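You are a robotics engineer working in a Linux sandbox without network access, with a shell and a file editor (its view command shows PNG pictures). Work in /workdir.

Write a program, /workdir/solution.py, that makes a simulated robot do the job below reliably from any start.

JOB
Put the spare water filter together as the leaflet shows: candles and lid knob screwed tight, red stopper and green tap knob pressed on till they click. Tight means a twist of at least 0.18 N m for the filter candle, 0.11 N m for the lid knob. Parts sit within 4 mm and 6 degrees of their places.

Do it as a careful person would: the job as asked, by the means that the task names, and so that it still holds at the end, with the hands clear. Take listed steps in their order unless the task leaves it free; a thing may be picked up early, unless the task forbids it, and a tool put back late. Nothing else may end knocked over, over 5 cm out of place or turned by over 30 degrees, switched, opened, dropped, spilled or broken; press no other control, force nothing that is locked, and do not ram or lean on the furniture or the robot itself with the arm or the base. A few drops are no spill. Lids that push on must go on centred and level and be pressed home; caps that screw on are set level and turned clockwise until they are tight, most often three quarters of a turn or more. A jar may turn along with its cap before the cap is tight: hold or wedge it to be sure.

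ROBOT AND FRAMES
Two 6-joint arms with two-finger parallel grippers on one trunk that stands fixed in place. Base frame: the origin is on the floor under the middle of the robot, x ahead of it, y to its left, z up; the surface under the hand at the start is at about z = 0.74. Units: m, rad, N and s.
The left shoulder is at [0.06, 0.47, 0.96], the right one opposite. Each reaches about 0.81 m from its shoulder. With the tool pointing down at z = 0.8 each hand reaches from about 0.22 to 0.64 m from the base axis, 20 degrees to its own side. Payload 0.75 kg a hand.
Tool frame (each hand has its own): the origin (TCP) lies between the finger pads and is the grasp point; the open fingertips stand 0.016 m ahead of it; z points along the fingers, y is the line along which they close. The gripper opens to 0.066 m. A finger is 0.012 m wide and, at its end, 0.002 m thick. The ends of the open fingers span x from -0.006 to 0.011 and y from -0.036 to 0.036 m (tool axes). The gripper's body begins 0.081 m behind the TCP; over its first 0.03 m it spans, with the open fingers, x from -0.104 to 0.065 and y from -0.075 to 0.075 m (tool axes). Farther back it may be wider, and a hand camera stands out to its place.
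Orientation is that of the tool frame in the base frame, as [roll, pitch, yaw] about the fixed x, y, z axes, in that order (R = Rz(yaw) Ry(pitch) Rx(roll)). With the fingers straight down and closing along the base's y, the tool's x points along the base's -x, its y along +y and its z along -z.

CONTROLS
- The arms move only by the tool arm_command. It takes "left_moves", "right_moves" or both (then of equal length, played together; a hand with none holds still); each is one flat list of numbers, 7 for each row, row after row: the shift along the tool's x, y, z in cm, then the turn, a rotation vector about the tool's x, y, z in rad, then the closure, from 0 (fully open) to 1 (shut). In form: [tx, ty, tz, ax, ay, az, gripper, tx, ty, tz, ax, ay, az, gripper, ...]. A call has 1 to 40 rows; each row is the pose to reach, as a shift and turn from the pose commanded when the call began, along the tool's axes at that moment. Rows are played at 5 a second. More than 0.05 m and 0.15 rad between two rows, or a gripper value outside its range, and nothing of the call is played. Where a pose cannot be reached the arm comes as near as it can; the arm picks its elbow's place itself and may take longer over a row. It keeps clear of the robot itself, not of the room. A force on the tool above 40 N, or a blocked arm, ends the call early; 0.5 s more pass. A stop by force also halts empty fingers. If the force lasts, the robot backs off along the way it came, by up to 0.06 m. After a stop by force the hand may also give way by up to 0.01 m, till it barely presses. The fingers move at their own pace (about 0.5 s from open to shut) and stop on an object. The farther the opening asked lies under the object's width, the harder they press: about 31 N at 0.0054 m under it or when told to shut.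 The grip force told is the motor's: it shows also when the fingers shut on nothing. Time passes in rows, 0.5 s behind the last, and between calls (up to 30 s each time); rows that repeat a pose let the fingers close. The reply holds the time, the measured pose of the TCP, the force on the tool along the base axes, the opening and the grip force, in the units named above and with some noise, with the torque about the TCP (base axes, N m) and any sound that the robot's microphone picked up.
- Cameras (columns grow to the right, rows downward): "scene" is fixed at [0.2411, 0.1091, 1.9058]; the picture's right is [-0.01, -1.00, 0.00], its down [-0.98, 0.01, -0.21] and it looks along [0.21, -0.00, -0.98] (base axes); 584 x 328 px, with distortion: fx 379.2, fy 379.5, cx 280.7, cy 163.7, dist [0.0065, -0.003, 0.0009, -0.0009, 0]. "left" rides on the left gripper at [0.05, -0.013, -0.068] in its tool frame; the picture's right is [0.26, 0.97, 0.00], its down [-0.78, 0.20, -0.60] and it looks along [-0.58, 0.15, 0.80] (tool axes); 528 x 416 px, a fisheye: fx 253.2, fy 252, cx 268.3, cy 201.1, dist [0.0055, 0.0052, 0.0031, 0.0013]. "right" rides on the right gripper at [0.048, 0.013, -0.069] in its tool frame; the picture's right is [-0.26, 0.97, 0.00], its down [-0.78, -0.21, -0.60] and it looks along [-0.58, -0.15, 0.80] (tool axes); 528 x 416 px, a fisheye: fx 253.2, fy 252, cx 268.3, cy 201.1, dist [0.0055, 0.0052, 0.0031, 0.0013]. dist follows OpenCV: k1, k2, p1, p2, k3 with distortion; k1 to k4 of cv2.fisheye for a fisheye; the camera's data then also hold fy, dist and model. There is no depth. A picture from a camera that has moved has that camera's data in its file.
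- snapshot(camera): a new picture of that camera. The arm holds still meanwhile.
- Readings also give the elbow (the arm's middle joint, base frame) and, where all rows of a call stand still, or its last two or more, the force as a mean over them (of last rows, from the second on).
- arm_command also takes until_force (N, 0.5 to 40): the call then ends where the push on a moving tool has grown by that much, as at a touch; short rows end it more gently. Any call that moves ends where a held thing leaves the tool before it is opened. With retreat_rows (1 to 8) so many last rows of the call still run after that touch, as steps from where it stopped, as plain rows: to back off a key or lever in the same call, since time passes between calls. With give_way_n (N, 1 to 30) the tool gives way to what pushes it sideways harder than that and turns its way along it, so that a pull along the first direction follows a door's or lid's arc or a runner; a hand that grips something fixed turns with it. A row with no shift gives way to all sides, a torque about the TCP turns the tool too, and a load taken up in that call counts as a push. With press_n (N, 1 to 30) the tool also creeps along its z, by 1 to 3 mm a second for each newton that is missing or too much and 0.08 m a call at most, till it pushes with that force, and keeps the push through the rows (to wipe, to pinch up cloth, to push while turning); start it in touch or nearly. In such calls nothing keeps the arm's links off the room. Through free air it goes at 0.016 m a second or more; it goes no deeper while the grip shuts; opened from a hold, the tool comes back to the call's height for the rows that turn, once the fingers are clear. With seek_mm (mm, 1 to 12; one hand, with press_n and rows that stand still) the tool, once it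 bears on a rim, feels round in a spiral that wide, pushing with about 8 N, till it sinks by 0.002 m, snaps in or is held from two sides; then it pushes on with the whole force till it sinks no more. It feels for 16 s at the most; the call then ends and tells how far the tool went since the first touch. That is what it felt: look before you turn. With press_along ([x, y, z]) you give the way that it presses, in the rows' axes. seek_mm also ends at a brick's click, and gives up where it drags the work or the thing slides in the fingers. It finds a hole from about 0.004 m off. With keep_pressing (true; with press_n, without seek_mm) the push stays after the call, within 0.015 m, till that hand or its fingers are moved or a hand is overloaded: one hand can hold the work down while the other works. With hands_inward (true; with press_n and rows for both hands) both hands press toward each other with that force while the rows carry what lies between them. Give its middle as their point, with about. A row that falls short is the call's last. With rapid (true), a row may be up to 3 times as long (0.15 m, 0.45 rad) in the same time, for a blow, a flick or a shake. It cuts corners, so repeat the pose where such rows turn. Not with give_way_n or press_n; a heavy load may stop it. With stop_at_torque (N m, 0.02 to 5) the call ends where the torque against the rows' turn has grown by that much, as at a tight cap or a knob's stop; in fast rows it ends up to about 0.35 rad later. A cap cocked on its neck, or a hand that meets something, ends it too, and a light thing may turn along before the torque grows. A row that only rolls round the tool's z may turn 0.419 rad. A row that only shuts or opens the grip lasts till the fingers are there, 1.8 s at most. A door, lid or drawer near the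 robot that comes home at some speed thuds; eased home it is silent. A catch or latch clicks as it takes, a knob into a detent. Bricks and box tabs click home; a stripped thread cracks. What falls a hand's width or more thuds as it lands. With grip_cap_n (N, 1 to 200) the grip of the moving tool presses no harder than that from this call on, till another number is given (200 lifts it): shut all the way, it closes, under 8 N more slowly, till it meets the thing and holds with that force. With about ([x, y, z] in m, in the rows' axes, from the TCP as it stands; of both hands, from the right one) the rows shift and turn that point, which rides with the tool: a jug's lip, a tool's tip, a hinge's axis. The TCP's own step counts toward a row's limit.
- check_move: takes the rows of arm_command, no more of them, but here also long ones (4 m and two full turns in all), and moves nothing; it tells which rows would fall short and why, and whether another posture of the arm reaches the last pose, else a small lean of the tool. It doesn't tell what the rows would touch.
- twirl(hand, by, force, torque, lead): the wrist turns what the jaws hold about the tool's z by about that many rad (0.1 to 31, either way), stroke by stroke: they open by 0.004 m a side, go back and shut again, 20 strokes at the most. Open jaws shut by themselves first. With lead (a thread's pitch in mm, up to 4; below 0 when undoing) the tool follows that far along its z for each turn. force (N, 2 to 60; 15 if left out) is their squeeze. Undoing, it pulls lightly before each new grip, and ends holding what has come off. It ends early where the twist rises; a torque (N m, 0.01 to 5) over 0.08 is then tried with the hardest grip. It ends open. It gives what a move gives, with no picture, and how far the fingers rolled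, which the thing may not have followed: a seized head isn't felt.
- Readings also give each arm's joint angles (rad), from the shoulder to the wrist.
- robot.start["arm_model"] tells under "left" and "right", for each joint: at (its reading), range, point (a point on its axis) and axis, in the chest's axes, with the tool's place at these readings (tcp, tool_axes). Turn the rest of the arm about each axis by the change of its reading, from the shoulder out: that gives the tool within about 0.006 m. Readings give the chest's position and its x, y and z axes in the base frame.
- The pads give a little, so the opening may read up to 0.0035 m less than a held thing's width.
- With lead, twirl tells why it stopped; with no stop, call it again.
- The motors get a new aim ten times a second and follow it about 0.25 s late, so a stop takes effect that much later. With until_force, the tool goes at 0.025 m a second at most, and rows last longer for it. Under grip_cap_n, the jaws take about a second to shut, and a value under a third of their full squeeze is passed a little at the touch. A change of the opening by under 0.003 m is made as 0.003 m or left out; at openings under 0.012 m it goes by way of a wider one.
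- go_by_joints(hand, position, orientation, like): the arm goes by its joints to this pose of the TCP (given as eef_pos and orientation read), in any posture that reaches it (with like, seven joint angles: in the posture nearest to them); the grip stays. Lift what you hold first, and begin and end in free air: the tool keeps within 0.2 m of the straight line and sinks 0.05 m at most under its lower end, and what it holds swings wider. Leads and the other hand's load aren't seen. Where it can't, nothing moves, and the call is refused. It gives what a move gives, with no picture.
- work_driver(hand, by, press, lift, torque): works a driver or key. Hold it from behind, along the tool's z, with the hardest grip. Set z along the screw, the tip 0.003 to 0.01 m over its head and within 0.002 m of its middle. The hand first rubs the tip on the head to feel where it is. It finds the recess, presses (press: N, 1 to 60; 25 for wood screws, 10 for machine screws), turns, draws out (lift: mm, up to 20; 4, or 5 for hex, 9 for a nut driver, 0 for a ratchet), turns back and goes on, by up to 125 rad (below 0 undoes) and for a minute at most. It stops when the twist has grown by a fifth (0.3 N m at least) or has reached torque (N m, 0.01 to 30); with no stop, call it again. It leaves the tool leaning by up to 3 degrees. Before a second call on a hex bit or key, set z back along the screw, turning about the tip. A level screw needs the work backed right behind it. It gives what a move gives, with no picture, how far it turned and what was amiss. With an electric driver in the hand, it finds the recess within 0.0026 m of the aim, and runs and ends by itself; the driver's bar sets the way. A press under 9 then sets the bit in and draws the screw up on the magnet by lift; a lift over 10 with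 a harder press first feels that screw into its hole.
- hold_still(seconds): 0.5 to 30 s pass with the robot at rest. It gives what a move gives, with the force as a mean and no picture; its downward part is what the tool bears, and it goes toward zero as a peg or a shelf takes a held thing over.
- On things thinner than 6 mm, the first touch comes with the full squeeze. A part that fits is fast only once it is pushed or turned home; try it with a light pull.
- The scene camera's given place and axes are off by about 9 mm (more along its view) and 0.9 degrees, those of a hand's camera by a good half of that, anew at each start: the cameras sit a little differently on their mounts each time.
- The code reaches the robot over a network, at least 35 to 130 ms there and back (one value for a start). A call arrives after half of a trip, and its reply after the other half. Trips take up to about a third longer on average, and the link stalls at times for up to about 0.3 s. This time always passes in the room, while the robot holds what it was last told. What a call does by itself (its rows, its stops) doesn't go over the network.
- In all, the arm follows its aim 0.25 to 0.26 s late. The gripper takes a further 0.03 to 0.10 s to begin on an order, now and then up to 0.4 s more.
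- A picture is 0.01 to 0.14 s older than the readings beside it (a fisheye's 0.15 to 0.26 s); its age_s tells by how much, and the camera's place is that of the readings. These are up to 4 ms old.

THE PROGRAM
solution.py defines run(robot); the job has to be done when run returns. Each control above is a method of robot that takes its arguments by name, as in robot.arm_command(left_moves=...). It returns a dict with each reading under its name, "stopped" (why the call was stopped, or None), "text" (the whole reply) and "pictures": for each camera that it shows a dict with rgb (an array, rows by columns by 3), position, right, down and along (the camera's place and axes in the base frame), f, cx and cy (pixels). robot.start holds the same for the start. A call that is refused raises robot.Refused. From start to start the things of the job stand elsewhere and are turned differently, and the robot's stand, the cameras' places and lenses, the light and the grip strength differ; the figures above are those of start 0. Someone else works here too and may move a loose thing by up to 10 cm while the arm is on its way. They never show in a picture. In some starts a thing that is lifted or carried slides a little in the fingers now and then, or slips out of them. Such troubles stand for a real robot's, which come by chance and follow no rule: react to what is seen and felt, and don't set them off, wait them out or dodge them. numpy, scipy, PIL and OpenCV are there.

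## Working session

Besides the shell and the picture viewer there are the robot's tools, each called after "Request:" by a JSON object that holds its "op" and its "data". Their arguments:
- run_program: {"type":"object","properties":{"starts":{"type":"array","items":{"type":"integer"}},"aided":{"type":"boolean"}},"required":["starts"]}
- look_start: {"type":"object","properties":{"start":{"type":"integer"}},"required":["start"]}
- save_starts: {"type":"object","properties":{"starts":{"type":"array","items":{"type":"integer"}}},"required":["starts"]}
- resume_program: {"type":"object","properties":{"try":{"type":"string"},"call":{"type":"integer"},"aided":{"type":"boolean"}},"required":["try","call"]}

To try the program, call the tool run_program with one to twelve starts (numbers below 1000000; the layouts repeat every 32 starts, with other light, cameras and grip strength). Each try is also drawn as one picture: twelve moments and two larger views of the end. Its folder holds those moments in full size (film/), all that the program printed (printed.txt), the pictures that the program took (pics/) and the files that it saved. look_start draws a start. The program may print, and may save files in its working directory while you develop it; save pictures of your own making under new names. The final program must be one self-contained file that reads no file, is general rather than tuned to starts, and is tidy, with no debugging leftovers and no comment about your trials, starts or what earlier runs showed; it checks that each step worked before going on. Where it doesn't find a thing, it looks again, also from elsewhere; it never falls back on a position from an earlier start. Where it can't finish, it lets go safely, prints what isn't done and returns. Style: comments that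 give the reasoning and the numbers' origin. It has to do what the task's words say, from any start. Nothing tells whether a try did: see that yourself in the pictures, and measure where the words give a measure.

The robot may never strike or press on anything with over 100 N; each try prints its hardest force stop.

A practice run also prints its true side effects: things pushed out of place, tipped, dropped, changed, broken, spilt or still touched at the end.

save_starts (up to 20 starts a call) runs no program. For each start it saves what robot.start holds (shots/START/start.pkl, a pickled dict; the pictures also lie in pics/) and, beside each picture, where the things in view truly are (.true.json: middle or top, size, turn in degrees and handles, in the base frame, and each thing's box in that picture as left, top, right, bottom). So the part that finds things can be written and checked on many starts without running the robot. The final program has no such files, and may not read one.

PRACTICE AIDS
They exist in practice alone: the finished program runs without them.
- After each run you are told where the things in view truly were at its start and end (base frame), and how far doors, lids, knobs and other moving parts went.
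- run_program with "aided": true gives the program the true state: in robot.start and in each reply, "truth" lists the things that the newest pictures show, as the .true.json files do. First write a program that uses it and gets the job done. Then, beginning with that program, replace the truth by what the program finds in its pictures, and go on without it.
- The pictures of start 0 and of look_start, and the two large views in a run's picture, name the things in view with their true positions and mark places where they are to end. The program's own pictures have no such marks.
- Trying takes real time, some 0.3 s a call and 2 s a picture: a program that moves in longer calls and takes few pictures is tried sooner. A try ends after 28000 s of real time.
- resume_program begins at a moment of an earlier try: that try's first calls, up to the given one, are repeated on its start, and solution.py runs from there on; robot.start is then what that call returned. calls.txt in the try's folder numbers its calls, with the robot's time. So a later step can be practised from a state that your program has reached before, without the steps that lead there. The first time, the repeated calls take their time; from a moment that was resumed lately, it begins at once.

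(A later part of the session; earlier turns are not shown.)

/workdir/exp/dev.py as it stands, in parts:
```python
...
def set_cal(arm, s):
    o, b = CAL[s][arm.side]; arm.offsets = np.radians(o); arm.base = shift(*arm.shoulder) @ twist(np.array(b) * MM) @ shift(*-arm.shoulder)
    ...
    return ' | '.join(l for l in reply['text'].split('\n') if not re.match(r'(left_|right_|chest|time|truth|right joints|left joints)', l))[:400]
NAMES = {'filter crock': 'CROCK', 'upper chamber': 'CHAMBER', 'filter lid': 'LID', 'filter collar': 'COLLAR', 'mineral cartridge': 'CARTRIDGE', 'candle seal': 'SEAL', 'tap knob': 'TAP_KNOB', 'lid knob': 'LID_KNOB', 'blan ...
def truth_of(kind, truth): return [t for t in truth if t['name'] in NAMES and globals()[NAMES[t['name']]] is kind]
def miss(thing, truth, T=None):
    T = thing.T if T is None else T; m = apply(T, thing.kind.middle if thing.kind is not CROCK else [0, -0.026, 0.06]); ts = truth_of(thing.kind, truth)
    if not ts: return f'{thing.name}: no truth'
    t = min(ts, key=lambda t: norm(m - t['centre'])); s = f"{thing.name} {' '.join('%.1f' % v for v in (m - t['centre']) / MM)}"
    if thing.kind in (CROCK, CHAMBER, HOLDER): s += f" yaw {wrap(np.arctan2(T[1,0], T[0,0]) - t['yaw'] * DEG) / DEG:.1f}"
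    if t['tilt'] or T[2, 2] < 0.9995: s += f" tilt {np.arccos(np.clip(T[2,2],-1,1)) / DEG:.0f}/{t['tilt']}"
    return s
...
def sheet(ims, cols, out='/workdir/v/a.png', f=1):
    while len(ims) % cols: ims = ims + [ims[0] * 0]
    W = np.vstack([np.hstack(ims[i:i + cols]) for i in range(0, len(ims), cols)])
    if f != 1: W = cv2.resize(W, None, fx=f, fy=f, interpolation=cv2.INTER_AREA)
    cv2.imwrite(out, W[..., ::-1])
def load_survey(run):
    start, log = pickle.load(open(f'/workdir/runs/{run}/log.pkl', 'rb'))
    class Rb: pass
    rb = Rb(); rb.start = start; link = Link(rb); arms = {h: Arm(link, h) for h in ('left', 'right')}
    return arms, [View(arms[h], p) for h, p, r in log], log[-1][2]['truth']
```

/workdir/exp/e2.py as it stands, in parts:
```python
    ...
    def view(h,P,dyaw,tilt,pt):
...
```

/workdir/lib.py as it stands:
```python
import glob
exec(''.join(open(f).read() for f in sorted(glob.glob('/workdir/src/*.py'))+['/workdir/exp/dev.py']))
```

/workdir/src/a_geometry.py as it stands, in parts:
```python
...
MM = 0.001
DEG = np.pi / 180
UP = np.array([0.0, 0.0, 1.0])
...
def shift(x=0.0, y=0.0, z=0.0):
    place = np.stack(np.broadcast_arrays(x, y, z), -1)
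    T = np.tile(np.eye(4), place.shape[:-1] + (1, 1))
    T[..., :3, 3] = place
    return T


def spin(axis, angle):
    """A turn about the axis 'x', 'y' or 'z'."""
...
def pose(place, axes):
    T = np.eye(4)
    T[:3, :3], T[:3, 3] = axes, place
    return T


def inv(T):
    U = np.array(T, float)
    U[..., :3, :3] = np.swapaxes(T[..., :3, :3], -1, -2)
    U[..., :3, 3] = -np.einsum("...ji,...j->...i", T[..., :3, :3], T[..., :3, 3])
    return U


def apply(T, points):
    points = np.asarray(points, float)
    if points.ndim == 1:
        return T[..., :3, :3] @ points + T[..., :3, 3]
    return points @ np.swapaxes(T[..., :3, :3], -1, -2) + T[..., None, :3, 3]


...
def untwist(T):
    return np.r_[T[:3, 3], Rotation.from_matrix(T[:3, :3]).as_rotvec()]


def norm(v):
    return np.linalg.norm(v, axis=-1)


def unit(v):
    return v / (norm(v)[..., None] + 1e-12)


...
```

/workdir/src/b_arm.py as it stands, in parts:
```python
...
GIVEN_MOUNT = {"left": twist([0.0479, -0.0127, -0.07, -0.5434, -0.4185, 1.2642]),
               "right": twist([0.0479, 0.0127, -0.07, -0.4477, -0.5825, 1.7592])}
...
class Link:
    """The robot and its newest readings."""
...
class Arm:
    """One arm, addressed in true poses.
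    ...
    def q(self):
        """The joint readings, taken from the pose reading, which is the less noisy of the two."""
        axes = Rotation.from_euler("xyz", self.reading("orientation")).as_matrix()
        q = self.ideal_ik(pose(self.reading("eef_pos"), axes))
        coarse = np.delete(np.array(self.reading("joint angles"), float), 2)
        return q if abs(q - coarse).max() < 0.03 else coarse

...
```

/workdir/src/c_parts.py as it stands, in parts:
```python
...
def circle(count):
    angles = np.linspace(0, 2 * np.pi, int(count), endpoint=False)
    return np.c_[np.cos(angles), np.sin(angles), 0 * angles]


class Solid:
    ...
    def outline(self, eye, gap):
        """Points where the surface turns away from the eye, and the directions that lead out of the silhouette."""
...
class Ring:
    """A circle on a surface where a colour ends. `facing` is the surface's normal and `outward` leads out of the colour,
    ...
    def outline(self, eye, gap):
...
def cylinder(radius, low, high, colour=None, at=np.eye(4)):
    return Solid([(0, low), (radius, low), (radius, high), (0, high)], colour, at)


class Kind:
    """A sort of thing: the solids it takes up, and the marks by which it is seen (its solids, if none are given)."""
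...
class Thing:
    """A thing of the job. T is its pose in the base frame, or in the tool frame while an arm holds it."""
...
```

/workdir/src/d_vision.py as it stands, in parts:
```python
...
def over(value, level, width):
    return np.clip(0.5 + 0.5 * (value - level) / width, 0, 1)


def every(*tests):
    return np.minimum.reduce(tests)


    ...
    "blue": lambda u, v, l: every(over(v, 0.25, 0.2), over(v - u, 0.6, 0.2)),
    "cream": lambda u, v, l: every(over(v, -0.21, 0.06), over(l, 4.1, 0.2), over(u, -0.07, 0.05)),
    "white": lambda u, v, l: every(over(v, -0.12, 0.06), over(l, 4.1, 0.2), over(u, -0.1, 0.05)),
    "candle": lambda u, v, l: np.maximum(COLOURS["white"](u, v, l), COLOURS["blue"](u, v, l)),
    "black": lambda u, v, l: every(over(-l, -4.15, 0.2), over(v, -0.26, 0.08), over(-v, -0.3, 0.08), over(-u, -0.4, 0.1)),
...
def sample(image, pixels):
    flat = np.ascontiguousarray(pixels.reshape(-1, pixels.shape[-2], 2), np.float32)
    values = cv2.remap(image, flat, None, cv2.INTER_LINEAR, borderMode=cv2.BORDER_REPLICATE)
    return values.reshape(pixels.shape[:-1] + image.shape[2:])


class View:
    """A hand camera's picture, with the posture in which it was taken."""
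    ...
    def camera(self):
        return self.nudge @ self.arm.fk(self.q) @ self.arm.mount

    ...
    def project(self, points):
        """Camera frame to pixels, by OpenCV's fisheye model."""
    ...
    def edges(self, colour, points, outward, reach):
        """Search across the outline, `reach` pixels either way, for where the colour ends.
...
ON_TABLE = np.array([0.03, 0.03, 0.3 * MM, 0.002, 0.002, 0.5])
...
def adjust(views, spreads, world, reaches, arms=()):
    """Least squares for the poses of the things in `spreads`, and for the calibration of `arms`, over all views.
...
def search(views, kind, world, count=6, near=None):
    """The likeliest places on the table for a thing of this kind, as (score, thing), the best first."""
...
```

View /workdir/v/a.png

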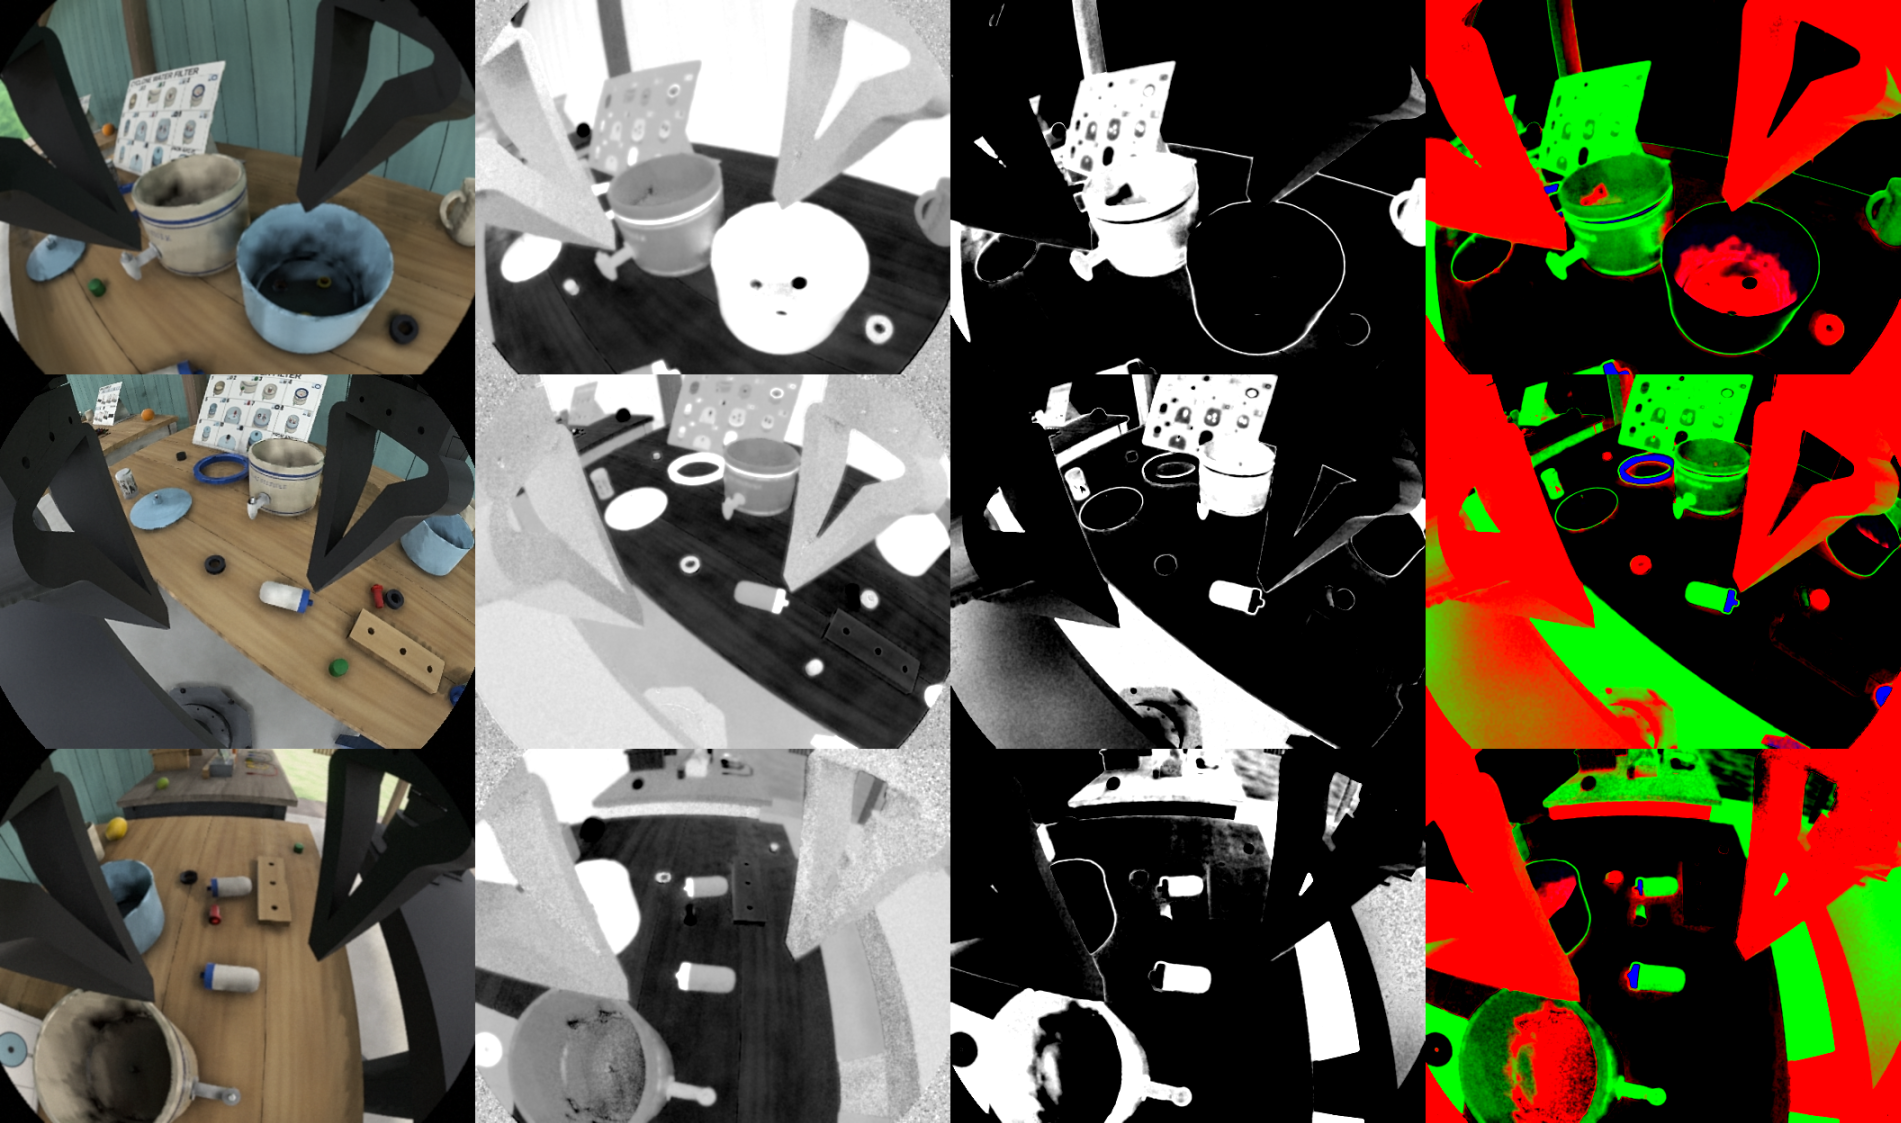

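```bash
cd /workdir; python3 - <<'E'
s=open('src/d_vision.py').read()
s=s.replace('''    "cream": lambda u, v, l: every(over(v, -0.21, 0.06), over(l, 4.1, 0.2), over(u, -0.07, 0.05)),
    "white": lambda u, v, l: every(over(v, -0.12, 0.06), over(l, 4.1, 0.2), over(u, -0.1, 0.05)),
''','''    "wood": lambda u, v, l: every(over(u - v, 0.36, 0.06), over(-u, -0.32, 0.05), over(l, 3.6, 0.2)),
    "cream": lambda u, v, l: every(over(v - u, -0.34, 0.07), over(u - v, 0.06, 0.07), over(l, 3.7, 0.2)),
    "white": lambda u, v, l: every(over(v - u, -0.25, 0.1), over(l, 4.1, 0.2), over(u, -0.12, 0.05)),
''')
open('src/d_vision.py','w').write(s)
E
cat >> exp/dev.py <<'E'
def load_old(run, arms=None):
    L = pickle.load(open(f'/workdir/runs/{run}/log.pkl', 'rb'))
    class Rb: pass
    rb = Rb(); rb.start = L[0][1]; link = Link(rb); arms = arms or {h: Arm(link, h) for h in ('left', 'right')}; views = []; r = rb.start
    for e in L:
        if e[0] != 'snap': r = e[-1]
        elif e[1] in arms and r[e[1] + '_grip_width'] > 0.064:
            v = View(arms[e[1]], e[2]['pictures'][e[1]])
            if v.q[4] < 1.95: views.append(v)
    return arms, views, r['truth']
def rectify(view, T, half, res=0.25, gamma=1., tick=10, lines=()):
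    a = np.arange(-half[0], half[0], res) + res / 2; b = -(np.arange(-half[1], half[1], res) + res / 2)
    P = np.stack(np.meshgrid(a, b, [0]), -1)[:, :, 0] * MM
    im = (255 * (sample(view.lens['rgb'], view.project(apply(inv(view.camera) @ T, P))) / 255.) ** gamma).astype(np.uint8).copy()
    px = lambda x, y: (int(round((x + half[0]) / res)), int(round((half[1] - y) / res)))
    for x in range(-int(half[0]) // tick * tick, int(half[0]) + 1, tick):
        for y in range(-int(half[1]) // tick * tick, int(half[1]) + 1, tick): cv2.circle(im, px(x, y), 3 if x == y == 0 else 1, (255, 255, 0), -1)
    for l in lines: cv2.polylines(im, [np.array([px(*p) for p in l])], False, (0, 255, 0), 1)
    return im
def from_truth(t):
    k = globals()[NAMES[t['name']]]; T = shift(t['centre'][0], t['centre'][1], t['foot_top_z'][0]) @ spin('z', t['yaw'] * DEG)
    return Thing(k, T @ shift(y=0.026) if k is CROCK else T)
E
cat > exp/t14.py <<'E'
exec(open('lib.py').read())
arms,views,truth=load_survey('010_start8'); views+=load_old('005_start8',arms)[1]+load_old('006_start8',arms)[1]
for a in arms.values(): set_cal(a,8)
W={t['name']:from_truth(t) for t in truth if t['name'] in NAMES and not t['tilt']}
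big=[W[n] for n in('filter crock','upper chamber','filter lid','filter collar')]
CHAMBER.marks=CHAMBER.marks[:1]; CROCK.marks=CROCK.marks[:1]
c=adjust(views,{t:ON_TABLE*[.01,.01,1,1,1,.001] for t in big},big,(12,8,5,3,3),list(arms.values())); print([(miss(t,truth),c[t]) for t in big])
for a in arms.values(): print('  ',np.degrees(a.offsets).round(1),(untwist(shift(*-a.shoulder)@a.base@shift(*a.shoulder))/MM).round(1),(untwist(inv(GIVEN_MOUNT[a.side])@a.mount)/MM).round(1))
pickle.dump(([(v.arm.side,v.lens,v.nudge) for v in views],{h:(a.offsets,a.base,a.mount) for h,a in arms.items()},{n:t.T for n,t in W.items()}),open('exp/m8.pkl','wb'))
def best(T,n,facing,lim=0.8):
    o=[]
    for v in views:
        p=(inv(v.camera)@T)[:3,3]; d=unit(v.camera[:3,3]-T[:3,3])
        if sample(v.usable,v.project(p+np.array([[0,0,0],[.02,0,0],[-.02,0,0],[0,.02,0],[0,-.02,0]]))).min()>0.9 and abs(d@facing)>lim: o.append((norm(p),v))
    return [v for _,v in sorted(o,key=lambda a:a[0])[:n]]
ch=W['upper chamber'].T; cr=W['filter crock'].T
ims=[rectify(v,ch@shift(z=0.008),(64,64),1/3,0.45) for v in best(ch,4,UP,0.85)]
tp=cr@shift(0,-0.10,0.04)@spin('z',-np.pi/2)@spin('x',np.pi/2)
ims+=[rectify(v,tp,(48,48),.25) for v in best(tp,2,tp[:3,2],0.6)]
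ims+=[rectify(v,cr@shift(0,-0.10,0.05),(48,48),.25) for v in best(tp,1,UP,0.9)]
ims+=[rectify(v,cr@shift(z=.007),(48,48),.25,0.4) for v in best(cr,1,UP,0.9)]
ims+=[rectify(v,W['candle holder'].T@shift(z=.016),(96,96),.5) for v in best(W['candle holder'].T,2,UP,0.7)]
ims+=[rectify(v,cr@shift(z=.06)@spin('z',np.arctan2(*(v.camera[:3,3]-cr[:3,3])[1::-1])+np.pi/2+94*DEG)@spin('x',np.pi/2)@shift(z=.078),(64,64),1/3) for v in best(cr@shift(z=.06),2,np.array([1,0,0]),0.75)]
sheet(ims,4)
E
python3 exp/t14.py
```

```text
[('crock -0.0 0.2 -0.1 yaw 0.0', array([7064., 6079.])), ('upper chamber 0.2 -0.3 0.5 yaw 0.0', array([5555., 5110.])), ('lid -0.6 0.4 -0.1', array([4963., 4387.])), ('collar 0.4 -0.3 0.0', array([7962., 7150.]))]
   [ 1.  -0.4  0.2 -3.2 -1.4  1.7] [-2.7 -2.2  0.4  3.2  4.7 -1.9] [-1.7 -0.3  2.1 -9.9  9.3 -0.3]
   [ 0.4 -0.2  0.4 -1.5  2.1 -0.2] [ 8.4  0.9  0.9 -4.1  0.8  0.9] [-4.5 -2.1  8.5  9.3 -2.7  2.1]
```

View /workdir/v/a.png

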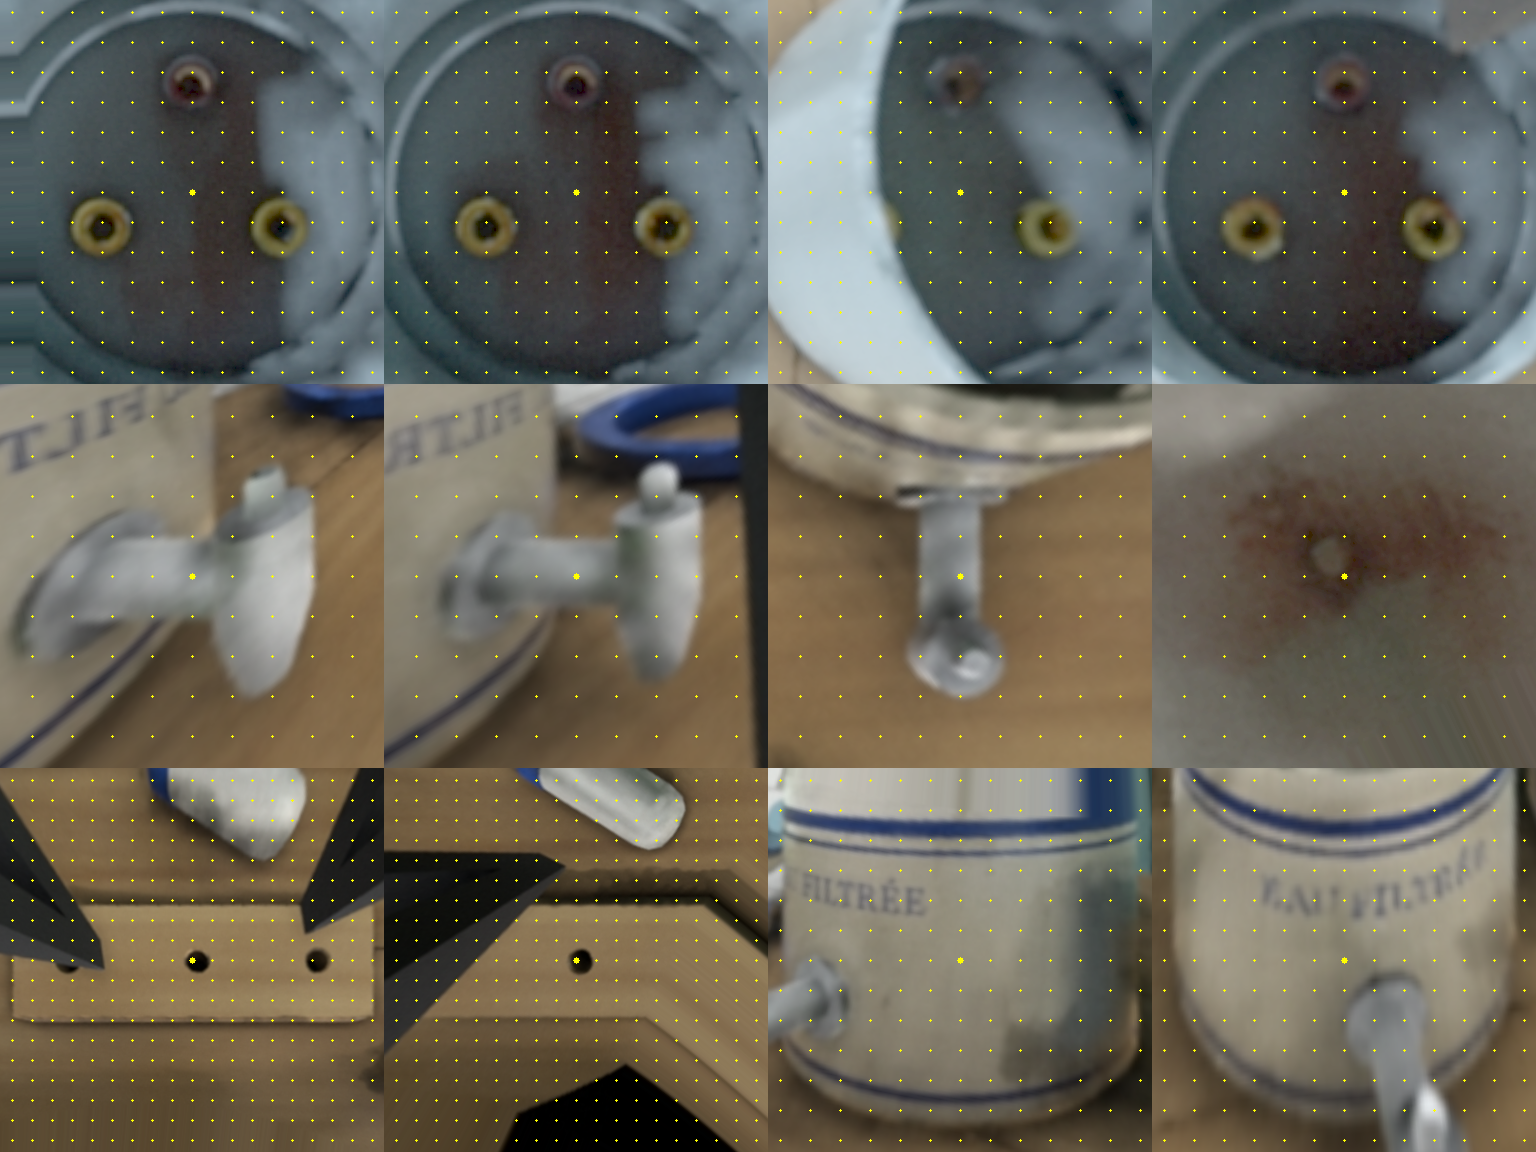

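```bash
cd /workdir; cat > exp/t15.py <<'E'
exec(open('lib.py').read())
arms,_,truth=load_survey('010_start8'); vs,cal,W=pickle.load(open('exp/m8.pkl','rb'))
for h,a in arms.items(): a.offsets,a.base,a.mount=cal[h]
views=[View(arms[h],p) for h,p,n in vs]
ch=Thing(CHAMBER,W['upper chamber']); cr=Thing(CROCK,W['filter crock']); ho=Thing(HOLDER,W['candle holder']); world=[ch,cr]
def near(T,d=0.3): return [v for v in views if norm(v.camera[:3,3]-T[:3,3])<d]
def mean_off(t,vs):
    o=[]
    for v in vs:
        for c,P,N in v.outline(t,world):
            off,sl,s,f=v.edges(c,P,N,3); o+=list((off/norm(sl))[f])
    return np.median(o)/MM,len(o)
def ring(r,col,par,p):
    t=Thing(Kind('r',[cylinder(1,-3,-2)],[Ring(r,0,UPWARD,SIDEWAYS,col)]),par.T@shift(*np.array(p)*MM)); vs=near(t.T,0.33)
    c=adjust(vs,{t:np.array([.005]*3+[1e-4]*3)},world,(5,3,3,2)); print(col,(inv(par.T)@t.T)[:3,3]/MM,c[t],mean_off(t,vs))
ring(9.5,'brass',ch,(-30,-12,8)); ring(9.5,'brass',ch,(30,-12,8)); ring(8.5,'red',ch,(0,36,6))
for x in (-62,2,62): ring(5.5,'hole',ho,(x,0,16))
ims=[]
for kind in (CANDLE,STOPPER):
    f=search(views[9:18],kind,world); t=f[0][1]; vs=near(t.T,0.25); c=adjust(vs,{t:ON_TABLE*[1,1,10,50,50,1]},world,(4,3,2,2)); print([round(s,2) for s,_ in f],miss(t,truth),t.T[2],c[t])
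    vs=sorted(vs,key=lambda v:norm(v.camera[:3,3]-t.middle)/(1.01-abs(unit(v.camera[:3,3]-t.middle)@t.T[:3,2]))**1)
    for v in vs[:4]:
        e=unit(v.camera[:3,3]-t.middle); z=t.T[:3,2]; x=unit(np.cross(z,e)); T=pose(t.middle,np.c_[x,z,np.cross(x,z)]); p=kind.solids[0].profile/MM-[0,kind.height/MM/2]
        h=48 if kind is CANDLE else 24; ims.append(rectify(v,T,(h,h),h/192,0.7,tick=10 if h>30 else 5,lines=[p]))
for kind,n in ((TAP_KNOB,'tap knob'),(LID_KNOB,'lid knob'),(LID,'filter lid'),(CARTRIDGE,'mineral cartridge')):
    t=Thing(kind,W[n]); vs=near(t.T,0.3); c=adjust(vs,{t:ON_TABLE},world,(4,3,2,2)); print(miss(t,truth),c[t],mean_off(t,vs))
    v=min(vs,key=lambda v:norm(v.camera[:3,3]-t.middle)/(1.01-abs(unit(v.camera[:3,3]-t.middle)[2]))**1.5+9*(sample(v.usable,v.project(apply(inv(v.camera),t.middle)[None]))[0]<1))
    e=unit(v.camera[:3,3]-t.middle); x=unit(np.cross(UP,e)); T=pose(t.middle,np.c_[x,UP,np.cross(x,UP)]); h=24 if kind.height<.03 else 48
    ims.append(rectify(v,T,(h,h),h/192,0.7,tick=10 if h>30 else 5,lines=[s.profile/MM-[0,kind.height/MM/2] for s in kind.solids]))
sheet(ims,4)
E
python3 exp/t15.py
```

```text
brass [-30.2758 -11.7363   6.5418] [95. 93.] (np.float64(0.02708239998815901), 93)
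brass [ 30.1117 -11.858    6.4167] [128. 123.] (np.float64(-0.13274391229682858), 124)
red [-0.4328 39.0143  7.3037] [112.  16.] (np.float64(-0.3934915853946051), 14)
hole [-61.7333  -0.7326  15.9979] [98. 98.] (np.float64(-0.03133943748635507), 98)
hole [ 2.5292 -0.6323 16.2879] [112. 112.] (np.float64(-0.0964780192252166), 112)
hole [62.5872 -0.6054 16.544 ] [72. 70.] (np.float64(-0.06361646309865218), 72)
[np.float64(0.44), np.float64(0.41), np.float64(0.39), np.float64(0.39), np.float64(0.38), np.float64(0.37), np.float64(0.36), np.float64(0.36), np.float64(0.21), np.float64(0.2), np.float64(0.18), np.float64(0.18), np.float64(0.15), np.float64(0.15), np.float64(0.12), np.float64(0.11), np.float64(0.1), np.float64(0.1)] candle 0.1 -0.9 -0.2 tilt 93/92 [-0.9983  0.     -0.0581  0.7592] [362. 259.]
[np.float64(0.37), np.float64(0.37), np.float64(0.37), np.float64(0.37), np.float64(0.37), np.float64(0.3), np.float64(0.3), np.float64(0.3), np.float64(0.3), np.float64(0.27), np.float64(0.27), np.float64(0.25), np.float64(0.25), np.float64(0.24), np.float64(0.22)] stopper -1.5 -0.2 0.4 tilt 99/97 [-0.988   0.     -0.1547  0.7526] [212. 113.]
tap knob -0.5 0.4 -0.8 [319. 303.] (np.float64(-0.20097397890261634), 318)
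lid knob 0.4 -0.3 -0.5 [74. 55.] (np.float64(0.035641605707520875), 61)
lid -0.5 0.3 -0.1 [814. 707.] (np.float64(-0.0031348005296407194), 707)
cartridge 0.2 0.6 0.1 [354. 232.] (np.float64(0.07694346796296775), 248)
```

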